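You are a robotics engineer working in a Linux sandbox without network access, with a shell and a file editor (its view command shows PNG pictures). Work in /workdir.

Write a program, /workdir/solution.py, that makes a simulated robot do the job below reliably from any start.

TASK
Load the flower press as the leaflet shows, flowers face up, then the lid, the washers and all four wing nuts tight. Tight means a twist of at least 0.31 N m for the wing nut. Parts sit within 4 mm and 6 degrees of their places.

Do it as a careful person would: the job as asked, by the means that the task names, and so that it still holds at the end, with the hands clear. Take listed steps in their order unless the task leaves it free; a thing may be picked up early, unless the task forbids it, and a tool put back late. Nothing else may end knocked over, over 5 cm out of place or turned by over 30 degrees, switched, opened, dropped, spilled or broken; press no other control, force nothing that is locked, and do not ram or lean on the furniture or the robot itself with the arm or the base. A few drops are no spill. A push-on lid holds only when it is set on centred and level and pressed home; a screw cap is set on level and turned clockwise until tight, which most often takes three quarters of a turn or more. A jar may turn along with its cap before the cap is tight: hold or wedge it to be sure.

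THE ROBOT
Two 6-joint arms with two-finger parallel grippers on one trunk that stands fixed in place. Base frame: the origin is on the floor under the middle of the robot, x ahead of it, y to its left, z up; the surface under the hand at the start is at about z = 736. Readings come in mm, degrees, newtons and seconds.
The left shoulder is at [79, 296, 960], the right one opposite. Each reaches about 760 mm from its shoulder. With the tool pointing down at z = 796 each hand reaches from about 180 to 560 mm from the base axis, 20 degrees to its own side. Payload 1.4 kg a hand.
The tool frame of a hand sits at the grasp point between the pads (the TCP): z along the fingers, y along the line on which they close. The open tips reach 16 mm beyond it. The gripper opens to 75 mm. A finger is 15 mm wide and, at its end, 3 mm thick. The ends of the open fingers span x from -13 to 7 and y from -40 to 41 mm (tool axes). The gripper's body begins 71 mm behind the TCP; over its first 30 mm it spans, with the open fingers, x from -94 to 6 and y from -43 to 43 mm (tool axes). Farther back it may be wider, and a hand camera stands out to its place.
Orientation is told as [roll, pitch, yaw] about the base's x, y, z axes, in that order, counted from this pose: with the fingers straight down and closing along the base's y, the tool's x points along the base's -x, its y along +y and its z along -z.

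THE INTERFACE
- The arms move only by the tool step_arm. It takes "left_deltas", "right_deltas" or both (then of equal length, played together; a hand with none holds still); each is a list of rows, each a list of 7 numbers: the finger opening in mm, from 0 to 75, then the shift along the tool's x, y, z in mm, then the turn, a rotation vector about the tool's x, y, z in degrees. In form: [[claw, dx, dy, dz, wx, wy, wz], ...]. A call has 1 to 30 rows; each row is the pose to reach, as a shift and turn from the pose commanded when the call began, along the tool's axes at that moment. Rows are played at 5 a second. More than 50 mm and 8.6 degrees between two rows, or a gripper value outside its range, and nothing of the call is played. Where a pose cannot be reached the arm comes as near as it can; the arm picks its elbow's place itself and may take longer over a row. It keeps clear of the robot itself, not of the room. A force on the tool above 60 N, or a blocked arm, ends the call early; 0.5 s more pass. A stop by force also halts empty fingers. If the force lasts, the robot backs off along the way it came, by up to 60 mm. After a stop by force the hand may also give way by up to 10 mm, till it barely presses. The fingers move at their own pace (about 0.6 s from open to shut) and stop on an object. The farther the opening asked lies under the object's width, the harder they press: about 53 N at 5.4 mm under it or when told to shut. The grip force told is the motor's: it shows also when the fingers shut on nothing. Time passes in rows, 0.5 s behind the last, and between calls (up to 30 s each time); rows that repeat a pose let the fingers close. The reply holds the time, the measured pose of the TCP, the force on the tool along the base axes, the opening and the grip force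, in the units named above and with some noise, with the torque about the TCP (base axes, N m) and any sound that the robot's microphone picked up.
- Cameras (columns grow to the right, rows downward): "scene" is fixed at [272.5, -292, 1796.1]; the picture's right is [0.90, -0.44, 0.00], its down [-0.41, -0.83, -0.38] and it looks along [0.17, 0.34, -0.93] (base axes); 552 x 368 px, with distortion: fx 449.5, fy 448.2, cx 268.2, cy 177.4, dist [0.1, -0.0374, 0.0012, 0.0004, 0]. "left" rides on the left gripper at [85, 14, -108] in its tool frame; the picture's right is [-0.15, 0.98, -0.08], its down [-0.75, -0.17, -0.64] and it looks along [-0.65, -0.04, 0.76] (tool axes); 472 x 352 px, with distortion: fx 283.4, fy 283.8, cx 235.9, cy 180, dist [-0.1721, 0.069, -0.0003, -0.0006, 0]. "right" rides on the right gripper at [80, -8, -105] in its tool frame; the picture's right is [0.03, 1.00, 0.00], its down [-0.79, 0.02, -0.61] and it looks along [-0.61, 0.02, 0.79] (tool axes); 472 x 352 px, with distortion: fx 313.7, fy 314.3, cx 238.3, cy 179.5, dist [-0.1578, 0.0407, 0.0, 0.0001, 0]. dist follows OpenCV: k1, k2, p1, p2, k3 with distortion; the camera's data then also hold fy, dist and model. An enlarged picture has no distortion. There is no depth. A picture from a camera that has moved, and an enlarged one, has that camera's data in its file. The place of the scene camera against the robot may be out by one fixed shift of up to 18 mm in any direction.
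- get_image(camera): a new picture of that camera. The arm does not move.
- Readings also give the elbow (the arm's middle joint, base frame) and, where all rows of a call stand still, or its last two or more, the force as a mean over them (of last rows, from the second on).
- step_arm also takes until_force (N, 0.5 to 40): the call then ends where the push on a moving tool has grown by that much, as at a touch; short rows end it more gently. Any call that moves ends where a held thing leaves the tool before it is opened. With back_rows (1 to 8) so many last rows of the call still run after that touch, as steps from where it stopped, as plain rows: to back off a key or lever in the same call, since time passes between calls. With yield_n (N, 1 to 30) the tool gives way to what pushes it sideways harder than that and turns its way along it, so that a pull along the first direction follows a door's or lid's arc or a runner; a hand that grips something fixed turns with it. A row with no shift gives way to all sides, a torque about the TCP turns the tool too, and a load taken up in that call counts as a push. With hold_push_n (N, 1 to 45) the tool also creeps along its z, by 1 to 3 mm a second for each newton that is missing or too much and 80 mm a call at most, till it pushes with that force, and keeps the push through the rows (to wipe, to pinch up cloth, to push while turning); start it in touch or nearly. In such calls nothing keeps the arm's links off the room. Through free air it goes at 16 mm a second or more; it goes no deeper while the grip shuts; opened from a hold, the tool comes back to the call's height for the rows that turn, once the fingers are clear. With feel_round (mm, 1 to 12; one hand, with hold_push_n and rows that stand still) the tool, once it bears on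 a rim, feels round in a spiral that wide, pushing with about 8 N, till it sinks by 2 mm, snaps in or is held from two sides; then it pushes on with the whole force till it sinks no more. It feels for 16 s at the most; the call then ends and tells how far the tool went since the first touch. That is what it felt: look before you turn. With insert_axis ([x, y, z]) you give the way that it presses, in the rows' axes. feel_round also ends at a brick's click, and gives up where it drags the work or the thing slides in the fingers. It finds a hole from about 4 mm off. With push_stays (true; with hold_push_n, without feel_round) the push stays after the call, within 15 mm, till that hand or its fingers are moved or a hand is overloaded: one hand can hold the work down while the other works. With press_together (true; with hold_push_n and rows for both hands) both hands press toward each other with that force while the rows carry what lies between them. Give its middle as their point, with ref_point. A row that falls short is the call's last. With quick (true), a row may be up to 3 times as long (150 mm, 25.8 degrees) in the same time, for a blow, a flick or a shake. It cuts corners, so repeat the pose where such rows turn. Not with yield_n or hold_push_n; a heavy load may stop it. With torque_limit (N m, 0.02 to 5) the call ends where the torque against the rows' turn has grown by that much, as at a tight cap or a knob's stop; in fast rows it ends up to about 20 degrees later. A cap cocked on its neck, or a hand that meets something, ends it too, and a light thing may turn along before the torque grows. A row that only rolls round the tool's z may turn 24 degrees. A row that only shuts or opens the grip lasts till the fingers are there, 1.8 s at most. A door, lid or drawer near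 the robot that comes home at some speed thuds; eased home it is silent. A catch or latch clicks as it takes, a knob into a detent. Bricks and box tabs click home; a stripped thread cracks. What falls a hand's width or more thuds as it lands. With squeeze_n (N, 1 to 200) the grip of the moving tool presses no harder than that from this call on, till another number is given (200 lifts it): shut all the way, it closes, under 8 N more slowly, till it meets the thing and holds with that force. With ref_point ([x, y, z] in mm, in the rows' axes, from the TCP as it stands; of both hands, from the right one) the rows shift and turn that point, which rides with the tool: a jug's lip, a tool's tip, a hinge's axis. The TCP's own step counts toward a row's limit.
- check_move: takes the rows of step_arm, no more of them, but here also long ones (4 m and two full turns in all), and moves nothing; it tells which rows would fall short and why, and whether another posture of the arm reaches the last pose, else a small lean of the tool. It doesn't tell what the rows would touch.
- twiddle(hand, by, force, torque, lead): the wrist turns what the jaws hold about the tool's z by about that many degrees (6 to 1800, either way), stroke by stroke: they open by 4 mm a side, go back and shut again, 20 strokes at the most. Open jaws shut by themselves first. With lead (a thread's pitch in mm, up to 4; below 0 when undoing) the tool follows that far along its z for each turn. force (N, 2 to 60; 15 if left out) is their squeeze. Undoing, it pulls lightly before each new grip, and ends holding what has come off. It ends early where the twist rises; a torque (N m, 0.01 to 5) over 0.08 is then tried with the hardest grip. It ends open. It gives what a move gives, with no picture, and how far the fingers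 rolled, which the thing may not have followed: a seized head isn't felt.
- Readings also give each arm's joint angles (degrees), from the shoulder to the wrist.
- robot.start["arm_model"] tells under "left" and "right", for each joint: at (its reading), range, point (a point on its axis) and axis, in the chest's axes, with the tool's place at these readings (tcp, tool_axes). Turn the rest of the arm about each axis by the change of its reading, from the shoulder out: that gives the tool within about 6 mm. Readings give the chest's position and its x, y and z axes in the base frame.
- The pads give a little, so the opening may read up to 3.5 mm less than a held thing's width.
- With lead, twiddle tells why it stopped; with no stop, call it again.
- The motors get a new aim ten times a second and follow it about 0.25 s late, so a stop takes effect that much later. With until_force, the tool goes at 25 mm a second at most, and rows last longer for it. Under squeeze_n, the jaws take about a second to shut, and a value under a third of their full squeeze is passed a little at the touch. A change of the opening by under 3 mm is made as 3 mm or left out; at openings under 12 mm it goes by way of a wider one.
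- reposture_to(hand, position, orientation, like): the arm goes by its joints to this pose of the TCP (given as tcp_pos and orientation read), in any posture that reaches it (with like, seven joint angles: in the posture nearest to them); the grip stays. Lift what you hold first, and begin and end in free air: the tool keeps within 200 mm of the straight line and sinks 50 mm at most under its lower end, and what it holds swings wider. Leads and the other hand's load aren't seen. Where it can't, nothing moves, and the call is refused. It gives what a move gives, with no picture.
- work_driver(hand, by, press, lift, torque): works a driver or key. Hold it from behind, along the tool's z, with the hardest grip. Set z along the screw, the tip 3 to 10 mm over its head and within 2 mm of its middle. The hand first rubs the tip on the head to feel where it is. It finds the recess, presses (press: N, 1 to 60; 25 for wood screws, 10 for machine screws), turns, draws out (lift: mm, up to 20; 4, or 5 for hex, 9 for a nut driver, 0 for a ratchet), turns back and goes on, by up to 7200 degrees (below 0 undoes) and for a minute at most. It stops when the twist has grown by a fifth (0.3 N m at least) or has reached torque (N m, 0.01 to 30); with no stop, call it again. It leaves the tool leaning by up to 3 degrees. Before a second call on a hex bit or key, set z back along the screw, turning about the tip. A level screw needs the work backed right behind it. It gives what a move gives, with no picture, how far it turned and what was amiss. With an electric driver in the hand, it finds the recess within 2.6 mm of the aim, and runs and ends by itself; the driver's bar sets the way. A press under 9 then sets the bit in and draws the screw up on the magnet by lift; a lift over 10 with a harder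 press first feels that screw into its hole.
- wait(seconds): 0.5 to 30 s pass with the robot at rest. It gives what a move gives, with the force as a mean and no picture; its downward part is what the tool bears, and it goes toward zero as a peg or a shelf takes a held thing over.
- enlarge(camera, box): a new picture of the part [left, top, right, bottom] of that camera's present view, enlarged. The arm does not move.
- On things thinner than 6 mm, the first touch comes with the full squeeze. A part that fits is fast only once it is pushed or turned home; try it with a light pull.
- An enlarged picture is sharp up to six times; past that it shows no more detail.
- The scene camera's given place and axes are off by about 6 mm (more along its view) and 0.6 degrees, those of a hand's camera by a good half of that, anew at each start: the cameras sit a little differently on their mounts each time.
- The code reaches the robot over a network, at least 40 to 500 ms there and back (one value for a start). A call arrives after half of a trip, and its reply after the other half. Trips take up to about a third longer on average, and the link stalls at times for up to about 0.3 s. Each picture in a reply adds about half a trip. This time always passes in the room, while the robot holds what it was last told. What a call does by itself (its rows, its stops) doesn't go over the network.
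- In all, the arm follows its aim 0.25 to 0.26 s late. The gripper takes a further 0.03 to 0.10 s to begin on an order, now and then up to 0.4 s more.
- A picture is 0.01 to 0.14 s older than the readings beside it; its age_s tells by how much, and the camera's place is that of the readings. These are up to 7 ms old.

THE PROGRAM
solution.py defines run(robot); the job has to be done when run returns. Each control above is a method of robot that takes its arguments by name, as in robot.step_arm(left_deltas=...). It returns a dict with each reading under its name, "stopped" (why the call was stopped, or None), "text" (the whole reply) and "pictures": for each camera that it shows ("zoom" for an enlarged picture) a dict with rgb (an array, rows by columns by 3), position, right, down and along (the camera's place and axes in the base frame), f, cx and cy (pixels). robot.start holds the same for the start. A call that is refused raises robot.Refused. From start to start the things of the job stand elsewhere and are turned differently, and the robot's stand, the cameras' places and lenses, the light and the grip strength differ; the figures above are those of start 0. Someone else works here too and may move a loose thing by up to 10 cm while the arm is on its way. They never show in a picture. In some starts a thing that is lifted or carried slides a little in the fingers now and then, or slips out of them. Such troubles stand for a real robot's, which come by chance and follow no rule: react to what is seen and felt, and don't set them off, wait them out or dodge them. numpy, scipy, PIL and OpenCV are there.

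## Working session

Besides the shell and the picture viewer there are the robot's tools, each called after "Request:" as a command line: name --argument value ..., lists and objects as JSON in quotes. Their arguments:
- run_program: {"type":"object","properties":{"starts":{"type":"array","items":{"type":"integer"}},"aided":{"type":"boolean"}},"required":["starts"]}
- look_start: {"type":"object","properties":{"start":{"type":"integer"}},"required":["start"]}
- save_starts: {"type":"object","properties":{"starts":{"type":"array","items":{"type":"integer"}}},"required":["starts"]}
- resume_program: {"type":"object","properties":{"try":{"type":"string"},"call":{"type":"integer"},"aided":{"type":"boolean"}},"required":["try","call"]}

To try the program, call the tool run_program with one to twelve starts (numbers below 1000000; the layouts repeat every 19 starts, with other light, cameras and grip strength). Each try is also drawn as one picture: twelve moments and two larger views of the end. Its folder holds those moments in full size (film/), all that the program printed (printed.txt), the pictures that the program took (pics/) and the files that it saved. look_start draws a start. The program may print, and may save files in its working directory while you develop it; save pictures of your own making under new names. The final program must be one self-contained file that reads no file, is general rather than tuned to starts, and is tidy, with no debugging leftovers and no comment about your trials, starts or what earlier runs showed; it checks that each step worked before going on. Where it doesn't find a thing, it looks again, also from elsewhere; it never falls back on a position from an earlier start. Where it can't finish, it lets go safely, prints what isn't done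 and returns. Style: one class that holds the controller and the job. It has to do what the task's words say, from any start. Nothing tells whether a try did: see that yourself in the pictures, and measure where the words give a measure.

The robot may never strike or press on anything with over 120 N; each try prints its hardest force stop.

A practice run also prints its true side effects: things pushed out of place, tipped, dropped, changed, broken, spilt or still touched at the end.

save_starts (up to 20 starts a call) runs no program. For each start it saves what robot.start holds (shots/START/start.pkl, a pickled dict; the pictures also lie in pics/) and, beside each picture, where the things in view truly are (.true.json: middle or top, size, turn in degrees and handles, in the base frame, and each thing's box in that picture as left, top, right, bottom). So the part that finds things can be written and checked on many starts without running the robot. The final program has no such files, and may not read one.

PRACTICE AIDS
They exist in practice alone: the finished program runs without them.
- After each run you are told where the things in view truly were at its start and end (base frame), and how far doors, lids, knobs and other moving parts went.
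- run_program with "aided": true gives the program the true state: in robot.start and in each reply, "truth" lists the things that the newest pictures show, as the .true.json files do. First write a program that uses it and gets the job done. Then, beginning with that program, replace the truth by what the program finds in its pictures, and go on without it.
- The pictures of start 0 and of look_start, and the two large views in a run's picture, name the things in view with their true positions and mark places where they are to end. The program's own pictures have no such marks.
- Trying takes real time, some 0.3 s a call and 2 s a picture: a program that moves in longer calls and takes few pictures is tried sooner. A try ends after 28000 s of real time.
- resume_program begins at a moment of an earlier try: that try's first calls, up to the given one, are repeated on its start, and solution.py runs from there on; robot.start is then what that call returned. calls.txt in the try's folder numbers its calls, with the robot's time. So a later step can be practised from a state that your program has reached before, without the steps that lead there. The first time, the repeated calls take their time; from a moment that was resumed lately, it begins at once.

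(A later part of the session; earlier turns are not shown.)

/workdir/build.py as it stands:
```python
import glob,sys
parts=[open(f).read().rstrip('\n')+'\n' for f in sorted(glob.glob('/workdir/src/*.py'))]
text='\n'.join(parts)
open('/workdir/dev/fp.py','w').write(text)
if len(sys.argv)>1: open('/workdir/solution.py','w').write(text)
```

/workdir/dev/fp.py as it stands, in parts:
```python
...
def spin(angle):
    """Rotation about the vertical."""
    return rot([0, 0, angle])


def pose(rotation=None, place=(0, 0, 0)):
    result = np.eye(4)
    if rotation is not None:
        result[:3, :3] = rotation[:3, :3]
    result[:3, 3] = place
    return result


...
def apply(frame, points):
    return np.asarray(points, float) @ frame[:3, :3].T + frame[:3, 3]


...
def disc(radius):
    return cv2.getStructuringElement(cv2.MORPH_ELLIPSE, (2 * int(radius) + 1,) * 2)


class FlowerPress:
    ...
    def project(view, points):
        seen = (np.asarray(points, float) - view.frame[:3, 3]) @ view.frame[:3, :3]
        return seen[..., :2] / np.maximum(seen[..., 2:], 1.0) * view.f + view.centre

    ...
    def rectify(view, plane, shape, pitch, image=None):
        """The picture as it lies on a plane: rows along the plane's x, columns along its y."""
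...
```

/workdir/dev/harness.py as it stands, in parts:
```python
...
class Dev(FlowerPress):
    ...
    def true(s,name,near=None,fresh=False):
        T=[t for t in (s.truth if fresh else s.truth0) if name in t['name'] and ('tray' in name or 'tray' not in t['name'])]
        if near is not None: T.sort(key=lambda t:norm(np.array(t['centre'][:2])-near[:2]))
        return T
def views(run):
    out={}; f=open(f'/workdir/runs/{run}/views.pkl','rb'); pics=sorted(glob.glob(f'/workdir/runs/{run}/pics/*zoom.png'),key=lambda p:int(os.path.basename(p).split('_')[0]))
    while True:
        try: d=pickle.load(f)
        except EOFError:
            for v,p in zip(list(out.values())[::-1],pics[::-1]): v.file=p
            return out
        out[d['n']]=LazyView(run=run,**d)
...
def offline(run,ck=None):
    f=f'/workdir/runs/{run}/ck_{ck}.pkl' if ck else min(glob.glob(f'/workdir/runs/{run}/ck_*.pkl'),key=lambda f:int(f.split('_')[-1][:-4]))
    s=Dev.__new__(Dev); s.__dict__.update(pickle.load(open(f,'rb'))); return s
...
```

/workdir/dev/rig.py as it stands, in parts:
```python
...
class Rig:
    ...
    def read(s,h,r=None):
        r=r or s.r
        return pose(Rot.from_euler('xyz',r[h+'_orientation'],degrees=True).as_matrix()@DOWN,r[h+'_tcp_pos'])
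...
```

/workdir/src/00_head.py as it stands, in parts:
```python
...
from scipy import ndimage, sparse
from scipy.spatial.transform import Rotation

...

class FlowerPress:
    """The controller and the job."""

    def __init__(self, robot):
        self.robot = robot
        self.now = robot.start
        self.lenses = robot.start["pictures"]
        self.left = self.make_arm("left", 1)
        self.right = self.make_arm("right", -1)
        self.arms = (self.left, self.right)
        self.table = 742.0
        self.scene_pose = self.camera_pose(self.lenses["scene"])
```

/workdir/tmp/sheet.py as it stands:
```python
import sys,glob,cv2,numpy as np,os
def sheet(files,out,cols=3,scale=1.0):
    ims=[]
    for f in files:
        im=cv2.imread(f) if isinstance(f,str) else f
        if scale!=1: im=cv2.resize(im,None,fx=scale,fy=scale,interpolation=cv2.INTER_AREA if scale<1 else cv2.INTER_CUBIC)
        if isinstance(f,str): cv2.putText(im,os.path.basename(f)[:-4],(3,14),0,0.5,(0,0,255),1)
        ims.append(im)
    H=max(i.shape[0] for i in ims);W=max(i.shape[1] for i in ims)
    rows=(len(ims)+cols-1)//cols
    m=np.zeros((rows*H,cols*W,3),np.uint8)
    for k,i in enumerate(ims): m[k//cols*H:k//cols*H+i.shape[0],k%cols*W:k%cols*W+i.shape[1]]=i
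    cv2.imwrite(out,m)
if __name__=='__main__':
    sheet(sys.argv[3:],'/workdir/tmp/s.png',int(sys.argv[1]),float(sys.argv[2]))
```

Request:
run_program --starts '[0,1,2,3,4,5,6,7,8,9]' --aided true

```text
start 0: the program ran to its end; ended at 117 s after 79 calls; force stops 0; side effects: none; picture: runs/014_start0/film.png
truly, at the start (base frame, mm): flower press base middle [547.0, 99.0, 772.0], turned 51.0 degrees; spacer card middle [609.0, 291.0, 751.0], turned -102.0 degrees; daisy blotter middle [679.0, 271.0, 751.0], turned 69.0 degrees; spacer card middle [457.0, 327.0, 751.0], turned 71.0 degrees; pansy blotter middle [636.0, 433.0, 751.0], turned -86.0 degrees; spacer card middle [560.0, 447.0, 751.0], turned 87.0 degrees; fern blotter middle [717.0, 417.0, 751.0], turned 83.0 degrees; spacer card middle [535.0, 310.0, 751.0], turned -102.0 degrees; flower press lid middle [602.0, -122.0, 767.0], turned -94.0 degrees; thick washer middle [534.0, -56.0, 752.0], turned -92.0 degrees; thick washer middle [532.0, -107.0, 752.0], turned 79.0 degrees; thick washer middle [529.0, -166.0, 752.0], turned -96.0 degrees; thick washer middle [525.0, -224.0, 752.0], turned -68.0 degrees; wing nut middle [404.0, -6.0, 742.0], turned 14.0 degrees; wing nut middle [448.0, -288.0, 742.0], turned 86.0 degrees; wing nut middle [386.0, -202.0, 741.0], turned -60.0 degrees
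truly, at the end (base frame, mm): flower press base middle [547.0, 99.0, 772.0], turned 51.0 degrees; spacer card middle [609.0, 291.0, 751.0], turned -102.0 degrees; daisy blotter middle [679.0, 271.0, 751.0], turned 69.0 degrees; spacer card middle [457.0, 327.0, 751.0], turned 71.0 degrees; pansy blotter middle [636.0, 433.0, 751.0], turned -86.0 degrees; spacer card middle [560.0, 447.0, 751.0], turned 87.0 degrees; fern blotter middle [717.0, 417.0, 751.0], turned 83.0 degrees; spacer card middle [535.0, 310.0, 751.0], turned -102.0 degrees; flower press lid middle [602.0, -122.0, 767.0], turned -94.0 degrees; thick washer middle [534.0, -56.0, 752.0], turned -92.0 degrees; thick washer middle [532.0, -107.0, 752.0], turned 79.0 degrees; thick washer middle [529.0, -166.0, 752.0], turned -96.0 degrees; thick washer middle [525.0, -224.0, 752.0], turned -68.0 degrees; wing nut middle [404.0, -6.0, 742.0], turned 14.0 degrees; wing nut middle [448.0, -288.0, 742.0], turned 86.0 degrees; wing nut middle [386.0, -202.0, 741.0], turned -60.0 degrees

start 1: the program ran to its end; ended at 267 s after 171 calls; force stops 0; side effects: none; picture: runs/014_start1/film.png
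truly, at the start (base frame, mm): flower press base middle [532.0, 10.0, 779.0], turned 71.0 degrees; spacer card middle [418.0, 201.0, 761.0], turned 89.0 degrees; daisy blotter middle [564.0, 184.0, 761.0], turned 84.0 degrees; spacer card middle [639.0, 179.0, 761.0], turned 81.0 degrees; pansy blotter middle [505.0, 333.0, 761.0], turned -80.0 degrees; spacer card middle [492.0, 185.0, 761.0], turned 83.0 degrees; fern blotter middle [660.0, 317.0, 761.0], turned -108.0 degrees; spacer card middle [582.0, 323.0, 761.0], turned 80.0 degrees; flower press lid middle [537.0, -191.0, 777.0], turned -175.0 degrees; wing nut middle [414.0, -185.0, 757.0], turned -9.0 degrees; wing nut middle [413.0, -219.0, 757.0], turned 76.0 degrees; wing nut middle [394.0, -299.0, 753.0], turned -128.0 degrees; wing nut middle [474.0, -358.0, 757.0], turned 167.0 degrees; iron middle [283.0, 756.0, 958.0], turned -88.0 degrees; blotter tray middle [537.0, 258.0, 752.0], turned -96.0 degrees
truly, at the end (base frame, mm): flower press base middle [532.0, 10.0, 779.0], turned 71.0 degrees; spacer card middle [418.0, 201.0, 761.0], turned 89.0 degrees; daisy blotter middle [564.0, 184.0, 761.0], turned 84.0 degrees; spacer card middle [639.0, 179.0, 761.0], turned 81.0 degrees; pansy blotter middle [505.0, 333.0, 761.0], turned -80.0 degrees; spacer card middle [492.0, 185.0, 761.0], turned 83.0 degrees; fern blotter middle [660.0, 317.0, 761.0], turned -108.0 degrees; spacer card middle [582.0, 323.0, 761.0], turned 80.0 degrees; flower press lid middle [537.0, -191.0, 777.0], turned -175.0 degrees; thick washer middle [540.0, -315.0, 760.0], turned 107.0 degrees; wing nut middle [414.0, -185.0, 757.0], turned -9.0 degrees; wing nut middle [413.0, -219.0, 757.0], turned 76.0 degrees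; wing nut middle [394.0, -299.0, 753.0], turned -128.0 degrees; wing nut middle [474.0, -358.0, 757.0], turned 167.0 degrees; blotter tray middle [537.0, 258.0, 752.0], turned -96.0 degrees; wing nut tray middle [530.0, -233.0, 752.0], turned -74.0 degrees

start 2: the program ran to its end; ended at 290 s after 171 calls; force stops 0; side effects: none; picture: runs/014_start2/film.png
truly, at the start (base frame, mm): flower press base middle [502.0, 67.0, 776.0], turned -108.0 degrees; spacer card middle [503.0, 394.0, 754.0], turned 80.0 degrees; daisy blotter middle [540.0, 239.0, 754.0], turned 87.0 degrees; spacer card middle [613.0, 220.0, 754.0], turned -96.0 degrees; pansy blotter middle [470.0, 255.0, 754.0], turned 91.0 degrees; spacer card middle [575.0, 378.0, 754.0], turned -95.0 degrees; fern blotter middle [396.0, 272.0, 754.0], turned 85.0 degrees; spacer card middle [648.0, 362.0, 754.0], turned 78.0 degrees; flower press lid middle [539.0, -144.0, 771.0], turned 139.0 degrees; thick washer middle [494.0, -204.0, 753.0], turned -106.0 degrees; thick washer middle [476.0, -257.0, 753.0], turned 46.0 degrees; wing nut middle [394.0, -76.0, 744.0], turned 87.0 degrees; wing nut middle [390.0, -237.0, 748.0], turned 158.0 degrees; wing nut middle [353.0, -148.0, 744.0], turned -26.0 degrees; wing nut middle [406.0, -212.0, 751.0], turned 140.0 degrees; wing nut tray middle [514.0, -179.0, 745.0], turned -106.0 degrees
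truly, at the end (base frame, mm): flower press base middle [502.0, 67.0, 776.0], turned -108.0 degrees; spacer card middle [503.0, 394.0, 754.0], turned 80.0 degrees; daisy blotter middle [540.0, 239.0, 754.0], turned 87.0 degrees; spacer card middle [613.0, 220.0, 754.0], turned -96.0 degrees; pansy blotter middle [470.0, 255.0, 754.0], turned 91.0 degrees; spacer card middle [575.0, 378.0, 754.0], turned -95.0 degrees; fern blotter middle [396.0, 272.0, 754.0], turned 85.0 degrees; spacer card middle [648.0, 362.0, 754.0], turned 78.0 degrees; flower press lid middle [539.0, -144.0, 771.0], turned 139.0 degrees; thick washer middle [494.0, -204.0, 753.0], turned -106.0 degrees; thick washer middle [476.0, -257.0, 753.0], turned 46.0 degrees; wing nut middle [394.0, -76.0, 744.0], turned 87.0 degrees; wing nut middle [390.0, -237.0, 748.0], turned 158.0 degrees; wing nut middle [353.0, -148.0, 744.0], turned -26.0 degrees; wing nut middle [406.0, -212.0, 751.0], turned 140.0 degrees; blotter tray middle [521.0, 314.0, 745.0], turned -102.0 degrees

start 3: the program ran to its end; ended at 276 s after 171 calls; force stops 0; side effects: none; picture: runs/014_start3/film.png
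truly, at the start (base frame, mm): flower press base middle [521.0, 100.0, 777.0], turned 5.0 degrees; spacer card middle [536.0, 461.0, 758.0], turned 101.0 degrees; daisy blotter middle [394.0, 290.0, 758.0], turned -81.0 degrees; spacer card middle [628.0, 320.0, 758.0], turned -79.0 degrees; fern blotter middle [472.0, 303.0, 758.0], turned 88.0 degrees; spacer card middle [462.0, 447.0, 758.0], turned -78.0 degrees; pansy blotter middle [549.0, 307.0, 758.0], turned -73.0 degrees; spacer card middle [610.0, 466.0, 758.0], turned 91.0 degrees; flower press lid middle [587.0, -119.0, 773.0], turned 45.0 degrees; thick washer middle [523.0, -71.0, 757.0], turned 112.0 degrees; thick washer middle [568.0, -241.0, 757.0], turned 96.0 degrees; wing nut middle [381.0, -16.0, 751.0], turned -101.0 degrees; wing nut middle [326.0, -132.0, 751.0], turned 116.0 degrees; wing nut middle [475.0, -233.0, 754.0], turned -54.0 degrees; wing nut middle [497.0, -265.0, 754.0], turned 54.0 degrees; blotter tray middle [504.0, 379.0, 749.0], turned -84.0 degrees
truly, at the end (base frame, mm): flower press base middle [521.0, 100.0, 777.0], turned 5.0 degrees; spacer card middle [536.0, 461.0, 758.0], turned 101.0 degrees; daisy blotter middle [394.0, 290.0, 758.0], turned -81.0 degrees; spacer card middle [628.0, 320.0, 758.0], turned -79.0 degrees; fern blotter middle [472.0, 303.0, 758.0], turned 88.0 degrees; spacer card middle [462.0, 447.0, 758.0], turned -78.0 degrees; pansy blotter middle [549.0, 307.0, 758.0], turned -73.0 degrees; spacer card middle [610.0, 466.0, 758.0], turned 91.0 degrees; flower press lid middle [587.0, -119.0, 773.0], turned 45.0 degrees; thick washer middle [523.0, -71.0, 757.0], turned 112.0 degrees; wing nut middle [381.0, -16.0, 751.0], turned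 -101.0 degrees; wing nut middle [326.0, -132.0, 751.0], turned 116.0 degrees; wing nut middle [475.0, -233.0, 754.0], turned -54.0 degrees; wing nut middle [497.0, -265.0, 754.0], turned 54.0 degrees; blotter tray middle [504.0, 379.0, 749.0], turned -84.0 degrees

start 4: the program ran to its end; ended at 246 s after 171 calls; force stops 0; side effects: none; picture: runs/014_start4/film.png
truly, at the start (base frame, mm): flower press base middle [517.0, 9.0, 781.0], turned 95.0 degrees; spacer card middle [440.0, 213.0, 759.0], turned -104.0 degrees; daisy blotter middle [650.0, 171.0, 759.0], turned -87.0 degrees; spacer card middle [578.0, 187.0, 759.0], turned 86.0 degrees; pansy blotter middle [603.0, 325.0, 759.0], turned -109.0 degrees; spacer card middle [529.0, 335.0, 759.0], turned 69.0 degrees; fern blotter middle [672.0, 310.0, 759.0], turned 78.0 degrees; spacer card middle [510.0, 200.0, 759.0], turned 81.0 degrees; flower press lid middle [575.0, -191.0, 777.0], turned -20.0 degrees; thick washer middle [506.0, -137.0, 760.0], turned -99.0 degrees; thick washer middle [503.0, -251.0, 760.0], turned 86.0 degrees; thick washer middle [501.0, -301.0, 760.0], turned -86.0 degrees; wing nut middle [383.0, -85.0, 750.0], turned 32.0 degrees; wing nut middle [355.0, -382.0, 750.0], turned 25.0 degrees; wing nut middle [357.0, -229.0, 750.0], turned -117.0 degrees; wing nut middle [413.0, -298.0, 757.0], turned -174.0 degrees
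truly, at the end (base frame, mm): flower press base middle [517.0, 9.0, 781.0], turned 95.0 degrees; spacer card middle [440.0, 213.0, 759.0], turned -104.0 degrees; daisy blotter middle [650.0, 171.0, 759.0], turned -87.0 degrees; spacer card middle [578.0, 187.0, 759.0], turned 86.0 degrees; pansy blotter middle [603.0, 325.0, 759.0], turned -109.0 degrees; spacer card middle [529.0, 335.0, 759.0], turned 69.0 degrees; fern blotter middle [672.0, 310.0, 759.0], turned 78.0 degrees; spacer card middle [510.0, 200.0, 759.0], turned 81.0 degrees; flower press lid middle [575.0, -191.0, 777.0], turned -20.0 degrees; thick washer middle [506.0, -137.0, 760.0], turned -99.0 degrees; thick washer middle [503.0, -251.0, 760.0], turned 86.0 degrees; thick washer middle [501.0, -301.0, 760.0], turned -86.0 degrees; wing nut middle [383.0, -85.0, 750.0], turned 32.0 degrees; wing nut middle [355.0, -382.0, 750.0], turned 25.0 degrees; wing nut middle [357.0, -229.0, 750.0], turned -117.0 degrees; wing nut middle [413.0, -298.0, 757.0], turned -174.0 degrees

start 5: the program ran to its end; ended at 242 s after 167 calls; force stops 0; side effects: none; picture: runs/014_start5/film.png
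truly, at the start (base frame, mm): flower press base middle [514.0, 19.0, 778.0], turned -158.0 degrees; spacer card middle [510.0, 232.0, 760.0], turned -86.0 degrees; daisy blotter middle [664.0, 246.0, 760.0], turned 96.0 degrees; spacer card middle [570.0, 378.0, 760.0], turned 89.0 degrees; pansy blotter middle [491.0, 372.0, 760.0], turned -84.0 degrees; spacer card middle [593.0, 242.0, 760.0], turned 98.0 degrees; fern blotter middle [438.0, 223.0, 760.0], turned 84.0 degrees; spacer card middle [645.0, 394.0, 760.0], turned 100.0 degrees; flower press lid middle [640.0, -186.0, 773.0], turned 98.0 degrees; thick washer middle [547.0, -109.0, 759.0], turned -75.0 degrees; thick washer middle [558.0, -158.0, 759.0], turned -81.0 degrees; thick washer middle [567.0, -214.0, 759.0], turned 101.0 degrees; thick washer middle [574.0, -264.0, 759.0], turned 84.0 degrees; wing nut middle [454.0, 87.0, 752.0], turned -82.0 degrees; wing nut middle [478.0, -201.0, 756.0], turned 68.0 degrees; wing nut middle [406.0, -181.0, 752.0], turned 177.0 degrees
truly, at the end (base frame, mm): flower press base middle [514.0, 19.0, 778.0], turned -158.0 degrees; spacer card middle [510.0, 232.0, 760.0], turned -86.0 degrees; daisy blotter middle [664.0, 246.0, 760.0], turned 96.0 degrees; spacer card middle [570.0, 378.0, 760.0], turned 89.0 degrees; pansy blotter middle [491.0, 372.0, 760.0], turned -84.0 degrees; spacer card middle [593.0, 242.0, 760.0], turned 98.0 degrees; fern blotter middle [438.0, 223.0, 760.0], turned 84.0 degrees; spacer card middle [645.0, 394.0, 760.0], turned 100.0 degrees; flower press lid middle [640.0, -186.0, 773.0], turned 98.0 degrees; thick washer middle [547.0, -109.0, 759.0], turned -75.0 degrees; thick washer middle [558.0, -158.0, 759.0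], turned -81.0 degrees; thick washer middle [567.0, -214.0, 759.0], turned 101.0 degrees; thick washer middle [574.0, -264.0, 759.0], turned 84.0 degrees; wing nut middle [454.0, 87.0, 752.0], turned -82.0 degrees; wing nut middle [478.0, -201.0, 756.0], turned 68.0 degrees; wing nut middle [406.0, -181.0, 752.0], turned 177.0 degrees

start 6: the program ran to its end; ended at 277 s after 171 calls; force stops 0; side effects: none; picture: runs/014_start6/film.png
truly, at the start (base frame, mm): flower press base middle [523.0, 34.0, 778.0], turned 130.0 degrees; spacer card middle [420.0, 225.0, 758.0], turned 78.0 degrees; daisy blotter middle [499.0, 221.0, 758.0], turned -88.0 degrees; spacer card middle [573.0, 217.0, 758.0], turned -81.0 degrees; pansy blotter middle [649.0, 209.0, 758.0], turned -66.0 degrees; spacer card middle [505.0, 366.0, 758.0], turned -96.0 degrees; fern blotter middle [655.0, 358.0, 758.0], turned -102.0 degrees; spacer card middle [579.0, 362.0, 758.0], turned -107.0 degrees; flower press lid middle [529.0, -264.0, 774.0], turned 52.0 degrees; thick washer middle [485.0, -143.0, 757.0], turned -97.0 degrees; thick washer middle [486.0, -199.0, 757.0], turned -77.0 degrees; wing nut middle [352.0, 188.0, 751.0], turned 27.0 degrees; wing nut middle [318.0, -256.0, 751.0], turned 131.0 degrees; wing nut middle [392.0, -241.0, 755.0], turned -50.0 degrees; wing nut middle [415.0, -282.0, 755.0], turned -31.0 degrees; iron middle [373.0, 812.0, 956.0], turned -95.0 degrees
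truly, at the end (base frame, mm): flower press base middle [523.0, 34.0, 778.0], turned 130.0 degrees; spacer card middle [420.0, 225.0, 758.0], turned 78.0 degrees; daisy blotter middle [499.0, 221.0, 758.0], turned -88.0 degrees; spacer card middle [573.0, 217.0, 758.0], turned -81.0 degrees; pansy blotter middle [649.0, 209.0, 758.0], turned -66.0 degrees; spacer card middle [505.0, 366.0, 758.0], turned -96.0 degrees; fern blotter middle [655.0, 358.0, 758.0], turned -102.0 degrees; spacer card middle [579.0, 362.0, 758.0], turned -107.0 degrees; flower press lid middle [529.0, -264.0, 774.0], turned 52.0 degrees; thick washer middle [485.0, -143.0, 757.0], turned -97.0 degrees; wing nut middle [352.0, 188.0, 751.0], turned 27.0 degrees; wing nut middle [318.0, -256.0, 751.0], turned 131.0 degrees; wing nut middle [392.0, -241.0, 755.0], turned -50.0 degrees; wing nut middle [415.0, -282.0, 755.0], turned -31.0 degrees; blotter tray middle [541.0, 291.0, 749.0], turned -95.0 degrees; wing nut tray middle [498.0, -226.0, 749.0], turned -89.0 degrees

start 7: the program crashed; ended at 232 s after 160 calls; force stops 0; side effects: none; picture: runs/014_start7/film.png
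truly, at the start (base frame, mm): flower press base middle [550.0, -29.0, 772.0], turned -172.0 degrees; spacer card middle [544.0, 323.0, 750.0], turned 92.0 degrees; daisy blotter middle [627.0, 328.0, 750.0], turned -92.0 degrees; spacer card middle [624.0, 175.0, 750.0], turned 102.0 degrees; pansy blotter middle [388.0, 174.0, 750.0], turned 96.0 degrees; spacer card middle [471.0, 320.0, 750.0], turned 98.0 degrees; fern blotter middle [549.0, 174.0, 750.0], turned -75.0 degrees; spacer card middle [469.0, 178.0, 750.0], turned 105.0 degrees; flower press lid middle [625.0, -170.0, 764.0], turned 116.0 degrees; thick washer middle [533.0, -156.0, 749.0], turned -67.0 degrees; thick washer middle [553.0, -212.0, 749.0], turned -73.0 degrees; thick washer middle [570.0, -269.0, 749.0], turned 97.0 degrees; thick washer middle [586.0, -319.0, 749.0], turned -79.0 degrees; wing nut middle [367.0, -112.0, 743.0], turned -9.0 degrees; wing nut middle [352.0, -293.0, 743.0], turned 158.0 degrees; wing nut middle [462.0, -236.0, 747.0], turned 49.0 degrees
truly, at the end (base frame, mm): flower press base middle [550.0, -29.0, 772.0], turned -172.0 degrees; spacer card middle [544.0, 323.0, 750.0], turned 92.0 degrees; daisy blotter middle [627.0, 328.0, 750.0], turned -92.0 degrees; spacer card middle [624.0, 175.0, 750.0], turned 102.0 degrees; pansy blotter middle [388.0, 174.0, 750.0], turned 96.0 degrees; spacer card middle [471.0, 320.0, 750.0], turned 98.0 degrees; fern blotter middle [549.0, 174.0, 750.0], turned -75.0 degrees; spacer card middle [469.0, 178.0, 750.0], turned 105.0 degrees; flower press lid middle [625.0, -170.0, 764.0], turned 116.0 degrees; thick washer middle [533.0, -156.0, 749.0], turned -67.0 degrees; thick washer middle [553.0, -212.0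, 749.0], turned -73.0 degrees; thick washer middle [570.0, -269.0, 749.0], turned 97.0 degrees; thick washer middle [586.0, -319.0, 749.0], turned -79.0 degrees; wing nut middle [367.0, -112.0, 743.0], turned -9.0 degrees; wing nut middle [352.0, -293.0, 743.0], turned 158.0 degrees; wing nut middle [462.0, -236.0, 747.0], turned 49.0 degrees
Traceback (most recent call last):
  File "solution.py", line 21, in run
    if s.peer(arm,P,270+lean,yaw,lean): look(t,arm,s.around(P,t['size'][0]/2+20))
       ~~~~~~^^^^^^^^^^^^^^^^^^^^^^^^^
  File "/workdir/dev/fp.py", line 460, in peer
    return bool(choices) and self.travel(arm, min(choices, key=lambda choice: choice[0])[1], claw=75)
                             ~~~~~~~~~~~^^^^^^^^^^^^^^^^^^^^^^^^^^^^^^^^^^^^^^^^^^^^^^^^^^^^^^^^^^^^^
  File "/workdir/dev/fp.py", line 310, in travel
    return self.cross(arm, goal, claw, height)
           ~~~~~~~~~~^^^^^^^^^^^^^^^^^^^^^^^^^
  File "/workdir/dev/fp.py", line 320, in cross
    return self.move(arm, end, goal, step=20, path=path + [self.solve(arm, end)[0]],
           ~~~~~~~~~^^^^^^^^^^^^^^^^^^^^^^^^^^^^^^^^^^^^^^^^^^^^^^^^^^^^^^^^^^^^^^^^
  File "/workdir/dev/fp.py", line 295, in move
    return self.track(arm, path + way * self.PLAY, claw, **options)
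           ~~~~~~~~~~^^^^^^^^^^^^^^^^^^^^^^^^^^^^^^^^^^^^^^^^^^^^^^
  File "/workdir/dev/fp.py", line 271, in track
    done = self.send(arm, aims, claw, **options)
  File "/workdir/dev/fp.py", line 253, in send
    reply = self.call("step_arm", **{arm.name + "_deltas": rows}, **options)
  File "/workdir/dev/harness.py", line 14, in call
    r=super().call(control,**kw)
  File "/workdir/dev/fp.py", line 230, in call
    reply = getattr(self.robot, control)(**arguments)
Refused: row 5 steps farther than a row can; nothing moved

start 8: the program ran to its end; ended at 240 s after 167 calls; force stops 0; side effects: none; picture: runs/014_start8/film.png
truly, at the start (base frame, mm): flower press base middle [527.0, 5.0, 780.0], turned -180.0 degrees; spacer card middle [550.0, 395.0, 759.0], turned 76.0 degrees; daisy blotter middle [481.0, 246.0, 759.0], turned -84.0 degrees; spacer card middle [565.0, 248.0, 759.0], turned 95.0 degrees; fern blotter middle [477.0, 396.0, 759.0], turned -95.0 degrees; spacer card middle [404.0, 243.0, 759.0], turned -75.0 degrees; pansy blotter middle [636.0, 252.0, 759.0], turned 98.0 degrees; spacer card middle [636.0, 399.0, 759.0], turned -87.0 degrees; flower press lid middle [655.0, -147.0, 774.0], turned -156.0 degrees; thick washer middle [553.0, -118.0, 760.0], turned -86.0 degrees; thick washer middle [557.0, -177.0, 760.0], turned 102.0 degrees; thick washer middle [561.0, -228.0, 760.0], turned 85.0 degrees; thick washer middle [565.0, -285.0, 760.0], turned -85.0 degrees; wing nut middle [475.0, -124.0, 757.0], turned 111.0 degrees; wing nut middle [412.0, -264.0, 752.0], turned 13.0 degrees; wing nut middle [439.0, -198.0, 752.0], turned -54.0 degrees
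truly, at the end (base frame, mm): flower press base middle [527.0, 5.0, 780.0], turned -180.0 degrees; spacer card middle [550.0, 395.0, 759.0], turned 76.0 degrees; daisy blotter middle [481.0, 246.0, 759.0], turned -84.0 degrees; spacer card middle [565.0, 248.0, 759.0], turned 95.0 degrees; fern blotter middle [477.0, 396.0, 759.0], turned -95.0 degrees; spacer card middle [404.0, 243.0, 759.0], turned -75.0 degrees; pansy blotter middle [636.0, 252.0, 759.0], turned 98.0 degrees; spacer card middle [636.0, 399.0, 759.0], turned -87.0 degrees; flower press lid middle [655.0, -147.0, 774.0], turned -156.0 degrees; thick washer middle [553.0, -118.0, 760.0], turned -86.0 degrees; thick washer middle [557.0, -177.0, 760.0], turned 102.0 degrees; thick washer middle [561.0, -228.0, 760.0], turned 85.0 degrees; thick washer middle [565.0, -285.0, 760.0], turned -85.0 degrees; wing nut middle [475.0, -124.0, 757.0], turned 111.0 degrees; wing nut middle [412.0, -264.0, 752.0], turned 13.0 degrees; wing nut middle [439.0, -198.0, 752.0], turned -54.0 degrees

start 9: the program ran to its end; ended at 279 s after 171 calls; force stops 0; side effects: none; picture: runs/014_start9/film.png
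truly, at the start (base frame, mm): flower press base middle [551.0, 95.0, 779.0], turned -169.0 degrees; spacer card middle [412.0, 228.0, 759.0], turned -87.0 degrees; daisy blotter middle [643.0, 247.0, 759.0], turned 93.0 degrees; spacer card middle [630.0, 392.0, 759.0], turned -95.0 degrees; fern blotter middle [490.0, 235.0, 759.0], turned -87.0 degrees; spacer card middle [482.0, 381.0, 759.0], turned -99.0 degrees; pansy blotter middle [556.0, 384.0, 759.0], turned -84.0 degrees; spacer card middle [568.0, 246.0, 759.0], turned 99.0 degrees; flower press lid middle [589.0, -135.0, 775.0], turned 157.0 degrees; thick washer middle [527.0, -176.0, 759.0], turned -79.0 degrees; thick washer middle [537.0, -224.0, 759.0], turned 99.0 degrees; thick washer middle [549.0, -276.0, 759.0], turned 78.0 degrees; wing nut middle [351.0, -30.0, 752.0], turned -4.0 degrees; wing nut middle [413.0, -287.0, 752.0], turned -100.0 degrees; wing nut middle [326.0, -179.0, 752.0], turned 27.0 degrees; wing nut middle [476.0, -288.0, 756.0], turned 51.0 degrees
truly, at the end (base frame, mm): flower press base middle [551.0, 95.0, 779.0], turned -169.0 degrees; spacer card middle [412.0, 228.0, 759.0], turned -87.0 degrees; daisy blotter middle [643.0, 247.0, 759.0], turned 93.0 degrees; spacer card middle [630.0, 392.0, 759.0], turned -95.0 degrees; fern blotter middle [490.0, 235.0, 759.0], turned -87.0 degrees; spacer card middle [482.0, 381.0, 759.0], turned -99.0 degrees; pansy blotter middle [556.0, 384.0, 759.0], turned -84.0 degrees; spacer card middle [568.0, 246.0, 759.0], turned 99.0 degrees; flower press lid middle [589.0, -135.0, 775.0], turned 157.0 degrees; thick washer middle [527.0, -176.0, 759.0], turned -79.0 degrees; thick washer middle [537.0, -224.0, 759.0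], turned 99.0 degrees; thick washer middle [549.0, -276.0, 759.0], turned 78.0 degrees; wing nut middle [351.0, -30.0, 752.0], turned -4.0 degrees; wing nut middle [413.0, -287.0, 752.0], turned -100.0 degrees; wing nut middle [326.0, -179.0, 752.0], turned 27.0 degrees; wing nut middle [476.0, -288.0, 756.0], turned 51.0 degrees
```

```bash
cd /workdir
cat > tmp/data.py <<'EOF'
import sys; sys.path.insert(0,'/workdir/dev'); sys.path.insert(0,'/workdir/tmp')
from harness import *
from sheet import sheet
def load(i,r='014'):
    run=f'{r}_start{i}'; ck=max(int(f.split('_')[-1][:-4]) for f in glob.glob(f'/workdir/runs/{run}/ck_*.pkl'))
    s=offline(run,ck); V=views(run)
    for n,v in V.items(): v.tag=s.tags.get(n)
    return s,[v for v in V.values() if v.tag]
EOF
cat > tmp/a.py <<'EOF'
from data import *
import collections
R=collections.defaultdict(list)
for i in range(10):
    s,V=load(i)
    for v in V:
        if v.tag!='survey': continue
        tone=np.log(v.rgb+8.); ch=np.dstack([tone[...,0]-tone[...,1],tone[...,2]-tone[...,1],tone.mean(2)])
        def samp(P):
            p=s.project(v,P).round().astype(int); ok=(p[:,0]>2)&(p[:,0]<470)&(p[:,1]>2)&(p[:,1]<135)
            return np.median(ch[p[ok,1],p[ok,0]],axis=0) if ok.sum()>len(P)*.3 else None
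        g=np.array([[x,y,s.table] for x in range(240,360,5) for y in range(-430,600,5)]); p=s.project(v,g); g=g[(p[:,0]>2)&(p[:,0]<470)&(p[:,1]>2)&(p[:,1]<135)]
        w=samp(g); R['table'].append(np.r_[w]); R['tab%d%s'%(i,v.name[0])].append(w)
        for t in s.truth0:
            F=pose(spin(t['yaw']),t['centre']); n=t['name']; sx,sy,sz=t['size']
            if 'tray' in n: P=[[a*sx*.46,b*sy*.46,-3] for a in np.linspace(-1,1,9) for b in(-1,1)]
            elif 'base' in n: P=[[a,b,-18] for a in range(-40,41,10) for b in range(-30,31,10)]
            elif 'lid' in n: P=[[a,b,-7] for a in range(-60,61,10) for b in range(-30,31,10)]
            elif 'card' in n or 'blotter' in n: P=[[a,b,2] for a in range(-50,51,5) for b in(-17,17)]
            else: continue
            c=samp(apply(F,P))
            if c is not None: R[n].append(c-w)
for n,x in R.items():
    x=np.array(x)
    if n.startswith('tab') and n!='table': print(n,x.mean(0),x.std(0))
    else: print(n,len(x),*np.percentile(x,[0,10,50,90,100],axis=0).T)
EOF
cd tmp && python3 a.py
```

```text
Traceback (most recent call last):
  File "/workdir/tmp/a.py", line 15, in <module>
    F=pose(spin(t['yaw']),t['centre']); n=t['name']; sx,sy,sz=t['size']
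                ~^^^^^^^
KeyError: 'yaw'
```

```bash
cd /workdir/tmp && sed -i "s/    for n,v in V.items(): v.tag/    s.extra=[t for t in s.truth0 if 'yaw' not in t]; s.truth0=[t for t in s.truth0 if 'yaw' in t]\n    for n,v in V.items(): v.tag/" data.py && python3 a.py && python3 -c "
from data import *
for i in range(10):
    s,V=load(i); print(i,s.extra,[(t['name'][:3],t['size']) for t in s.true('tray')],len(s.true('nut')),'%.1f'%s.table,s.true('base')[0]['foot_top_z'])"
```

```text
table 80 [-0.    0.02  0.1   0.17  0.2 ] [-0.29 -0.27 -0.2  -0.06 -0.04] [4.76 4.86 5.17 5.36 5.48]
tab0l [ 0.11 -0.13  5.03] [0.   0.01 0.15]
pansy blotter 13 [-0.32 -0.24 -0.05 -0.03 -0.03] [-0.36 -0.29 -0.18  0.22  0.31] [-0.63 -0.33  0.21  0.31  0.56]
spacer card 42 [-0.34 -0.17  0.09  0.17  0.2 ] [-0.22 -0.15 -0.01  0.26  0.4 ] [-0.87 -0.64 -0.36  0.    0.17]
fern blotter 13 [-0.22 -0.19 -0.12 -0.06 -0.05] [-0.05  0.06  0.1   0.15  0.17] [-0.75 -0.39 -0.04  0.46  0.64]
daisy blotter 12 [0.01 0.05 0.13 0.18 0.19] [0.18 0.2  0.27 0.32 0.36] [-0.4  -0.08  0.12  0.4   0.43]
flower press base 20 [-0.01  0.03  0.07  0.17  0.19] [-0.21 -0.17 -0.09 -0.02  0.05] [-0.38 -0.19 -0.04  0.07  0.15]
tab0r [ 0.09 -0.1   5.19] [0.   0.   0.04]
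flower press lid 16 [0.06 0.09 0.13 0.19 0.22] [-0.34 -0.31 -0.14 -0.06  0.02] [-0.4  -0.32 -0.14  0.02  0.06]
tab1l [ 0.12 -0.26  4.97] [0.01 0.01 0.15]
blotter tray 6 [-0.41 -0.37 -0.29  0.02  0.11] [0.06 0.15 0.34 0.41 0.44] [-0.71 -0.64 -0.51 -0.04  0.03]
tab1r [ 0.1  -0.24  5.31] [0.01 0.   0.1 ]
wing nut tray 6 [-0.39 -0.38 -0.27 -0.09  0.  ] [0.04 0.15 0.34 0.38 0.39] [-0.57 -0.52 -0.45 -0.26 -0.18]
tab2l [ 0.02 -0.25  5.06] [0.   0.01 0.11]
tab2r [ 0.01 -0.26  5.27] [0.01 0.01 0.07]
tab3l [ 0.1  -0.21  4.92] [0.   0.01 0.13]
tab3r [ 0.06 -0.17  5.28] [0.01 0.   0.05]
tab4l [ 0.14 -0.08  5.14] [0.   0.01 0.13]
tab4r [ 0.16 -0.06  5.33] [0.   0.   0.03]
tab5l [ 0.14 -0.05  4.92] [0.01 0.01 0.13]
tab5r [ 0.13 -0.05  5.32] [0.   0.   0.03]
tab6l [ 0.09 -0.2   5.12] [0.01 0.01 0.12]
tab6r [ 0.09 -0.22  5.37] [0.04 0.   0.07]
tab7l [ 0.07 -0.28  4.86] [0.   0.01 0.09]
tab7r [ 0.03 -0.24  5.22] [0.01 0.01 0.08]
tab8l [ 0.1  -0.22  4.98] [0.01 0.01 0.11]
tab8r [ 0.07 -0.19  5.12] [0.01 0.01 0.06]
tab9l [ 0.18 -0.23  5.07] [0.01 0.01 0.09]
tab9r [ 0.19 -0.21  5.35] [0.01 0.01 0.01]
0 [] [] 3 736.0 [736.0, 809.0]
1 [{'name': 'creased cotton square', 'centre': [636.0, 767.0, 885.0], 'corners': [[797.0, 904.0, 885.0], [452.0, 909.0, 886.0], [457.0, 643.0, 885.0], [802.0, 638.0, 888.0]], 'top_z': 888.0, 'own_corners': [[452.0, 909.0, 886.0], [457.0, 643.0, 885.0], [802.0, 638.0, 888.0], [797.0, 904.0, 885.0]], 'lies_open': 1.0}] [('blo', [286.0, 296.0, 14.0]), ('win', [251.0, 251.0, 15.0])] 4 745.4 [744.0, 814.0]
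2 [] [('blo', [288.0, 298.0, 14.0]), ('win', [259.0, 259.0, 14.0])] 4 737.9 [738.0, 814.0]
3 [{'name': 'yellow t-shirt', 'centre': [837.0, -261.0, 776.0], 'corners': [[927.0, -206.0, 745.0], [791.0, -151.0, 750.0], [758.0, -332.0, 751.0], [906.0, -337.0, 756.0]], 'top_z': 859.0, 'own_corners': [[743.0, -302.0, 745.0], [835.0, -296.0, 743.0], [911.0, -326.0, 746.0], [794.0, -169.0, 743.0]], 'lies_open': 0.23, 'neck': [927.0, -212.0, 753.0]}] [('blo', [299.0, 309.0, 14.0]), ('win', [259.0, 259.0, 13.0])] 4 742.1 [742.0, 813.0]
4 [] [] 4 745.6 [744.0, 819.0]
5 [] [] 3 743.9 [744.0, 813.0]
6 [{'name': 'yellow t-shirt', 'centre': [764.0, -389.0, 776.0], 'corners': [[863.0, -352.0, 746.0], [738.0, -273.0, 751.0], [674.0, -446.0, 752.0], [819.0, -477.0, 757.0]], 'top_z': 859.0, 'own_corners': [[665.0, -413.0, 746.0], [756.0, -424.0, 744.0], [826.0, -467.0, 746.0], [738.0, -292.0, 743.0]], 'lies_open': 0.23, 'neck': [862.0, -357.0, 753.0]}] [('blo', [288.0, 298.0, 14.0]), ('win', [241.0, 241.0, 13.0])] 4 742.6 [742.0, 813.0]
7 [] [] 3 735.5 [734.0, 809.0]
8 [] [] 3 745.2 [744.0, 816.0]
9 [] [] 4 744.7 [743.0, 814.0]
```

```bash
cd /workdir && python3 - <<'EOF'
p='src/00_head.py'; t=open(p).read()
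t=t.replace('from scipy.spatial.transform','from scipy.spatial import ConvexHull\nfrom scipy.spatial.transform')
t=t.replace('''class FlowerPress:''','''def solid(points):
    """A convex part: its corners and the planes that bound it."""
    points = np.array(list(points), float)
    return Record(points=points, planes=np.unique(ConvexHull(points).equations.round(5), axis=0))


def block(length, width, low, high, x=0.0, y=0.0):
    return solid(product((x - length / 2, x + length / 2), (y - width / 2, y + width / 2), (low, high)))


def post(x, y, *profile):
    """An upright round part from pairs of radius and height."""
    angles = np.radians(np.arange(0, 360, 15))
    return solid((x + r * np.cos(a), y + r * np.sin(a), z) for r, z in profile for a in angles)


class FlowerPress:''')
open(p,'w').write(t)
EOF
python3 build.py; cat > tmp/a.py <<'EOF'
from data import *
def handparts(claw):
    h=claw/2; out=[]
    lv=[(13.8,-5,7.3,3),(-10,-29,7.3,5.5),(-45,-70,7.3,14),(-66,-86,7.3,22)]
    for sd in(-1,1):
        for a,b in zip(lv,lv[1:]):
            out.append(solid((x,sd*(h+y),z) for z,x0,x1,t in(a,b) for x in(x0,x1) for y in(0,t)))
    out.append(block(100,86,-101,-66,x=-44))
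    return out
ims=[]
for i in(0,3):
    s,V=load(i)
    for v in [v for v in V if v.tag=='survey'][::7]:
        im=cv2.resize((255*(v.rgb[...,::-1]/255.)**.6).astype(np.uint8),None,fx=2,fy=2)
        for p in handparts(v.opening):
            px=s.project(v,apply(v.tool,p.points))*2+.5
            cv2.polylines(im,[cv2.convexHull(px.astype(np.int32))],True,(0,255,0))
        ims.append(im)
sheet(ims,'s.png',2,1)
EOF
cd tmp; python3 a.py
```

```text
(no output)
```

View /workdir/tmp/s.png

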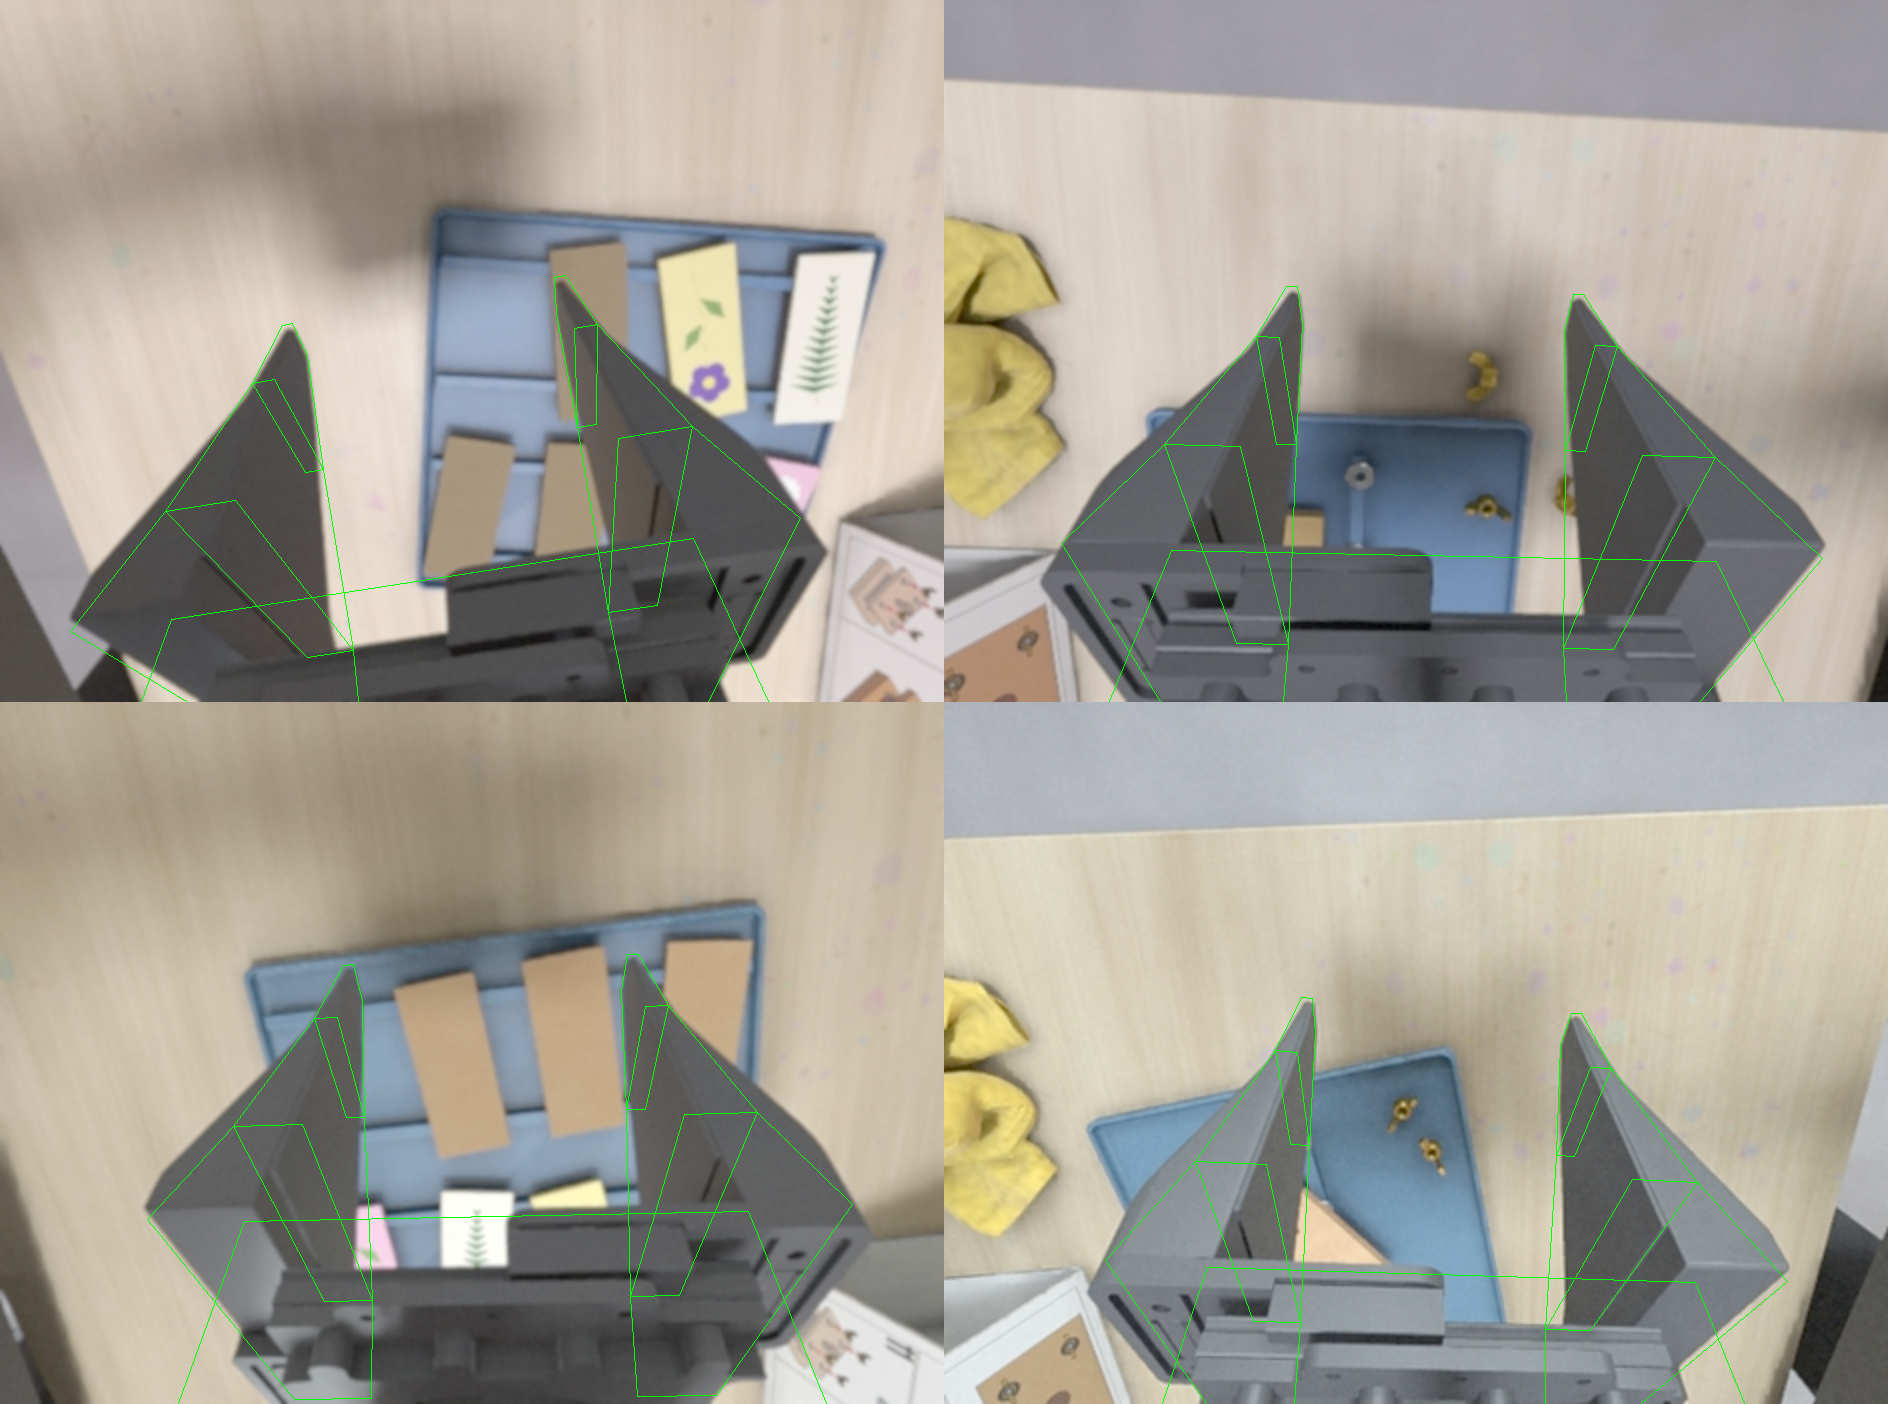

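```bash
cd /workdir && cat > tmp/a.py <<'EOF'
from data import *
def handparts(claw):
    h=claw/2; out=[]
    lv=[(13.8,-5,7.3,3),(-10,-29,7.3,5.5),(-66,-86,7.3,27)]
    for sd in(-1,1):
        for a,b in zip(lv,lv[1:]):
            out.append(solid((x,sd*(h+y),z) for z,x0,x1,t in(a,b) for x in(x0,x1) for y in(0,t)))
    out.append(block(100,100,-101,-64,x=-44))
    return out
ims=[]
for i in range(10):
    s,V=load(i); acc=0; W=1e-9; acc2=0
    for v in [v for v in V if v.tag=='survey']:
        m=np.ones(v.rgb.shape[:2],np.uint8)
        for p in handparts(v.opening): cv2.fillConvexPoly(m,cv2.convexHull(s.project(v,apply(v.tool,p.points)).astype(np.int32)),0)
        m=cv2.erode(m,disc(3),borderValue=0)
        tone=np.log(v.rgb+8.).astype(np.float32); ch=np.dstack([tone[...,0]-tone[...,1],tone[...,2]-tone[...,1],tone.mean(2)])
        g=np.array([[x,y,s.table] for x in range(240,360,5) for y in range(-430,600,5)]); p=s.project(v,g).astype(int); p=p[(p[:,0]>2)&(p[:,0]<470)&(p[:,1]>2)&(p[:,1]<135)]
        ch-=np.median(ch[p[:,1],p[:,0]],axis=0)
        pl=pose(None,[200,-500,s.table+16]); sh=(360,700)
        f=s.rectify(v,pl,sh,1.6,ch); w=s.rectify(v,pl,sh,1.6,np.minimum(cv2.distanceTransform(m,cv2.DIST_L2,3),40))[...,None]**2
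        acc=acc+f*w; W=W+w
    f=acc/W
    im=np.dstack([f[...,1],0*f[...,0],f[...,0]]); im=(im-im.mean(2,keepdims=True))*500+140+f[...,2:]*30
    ims.append(np.clip(im,0,255).astype(np.uint8)[::-1,::-1].copy())
sheet(ims,'s.png',3,.8)
EOF
cd tmp; python3 a.py
```

```text
(no output)
```

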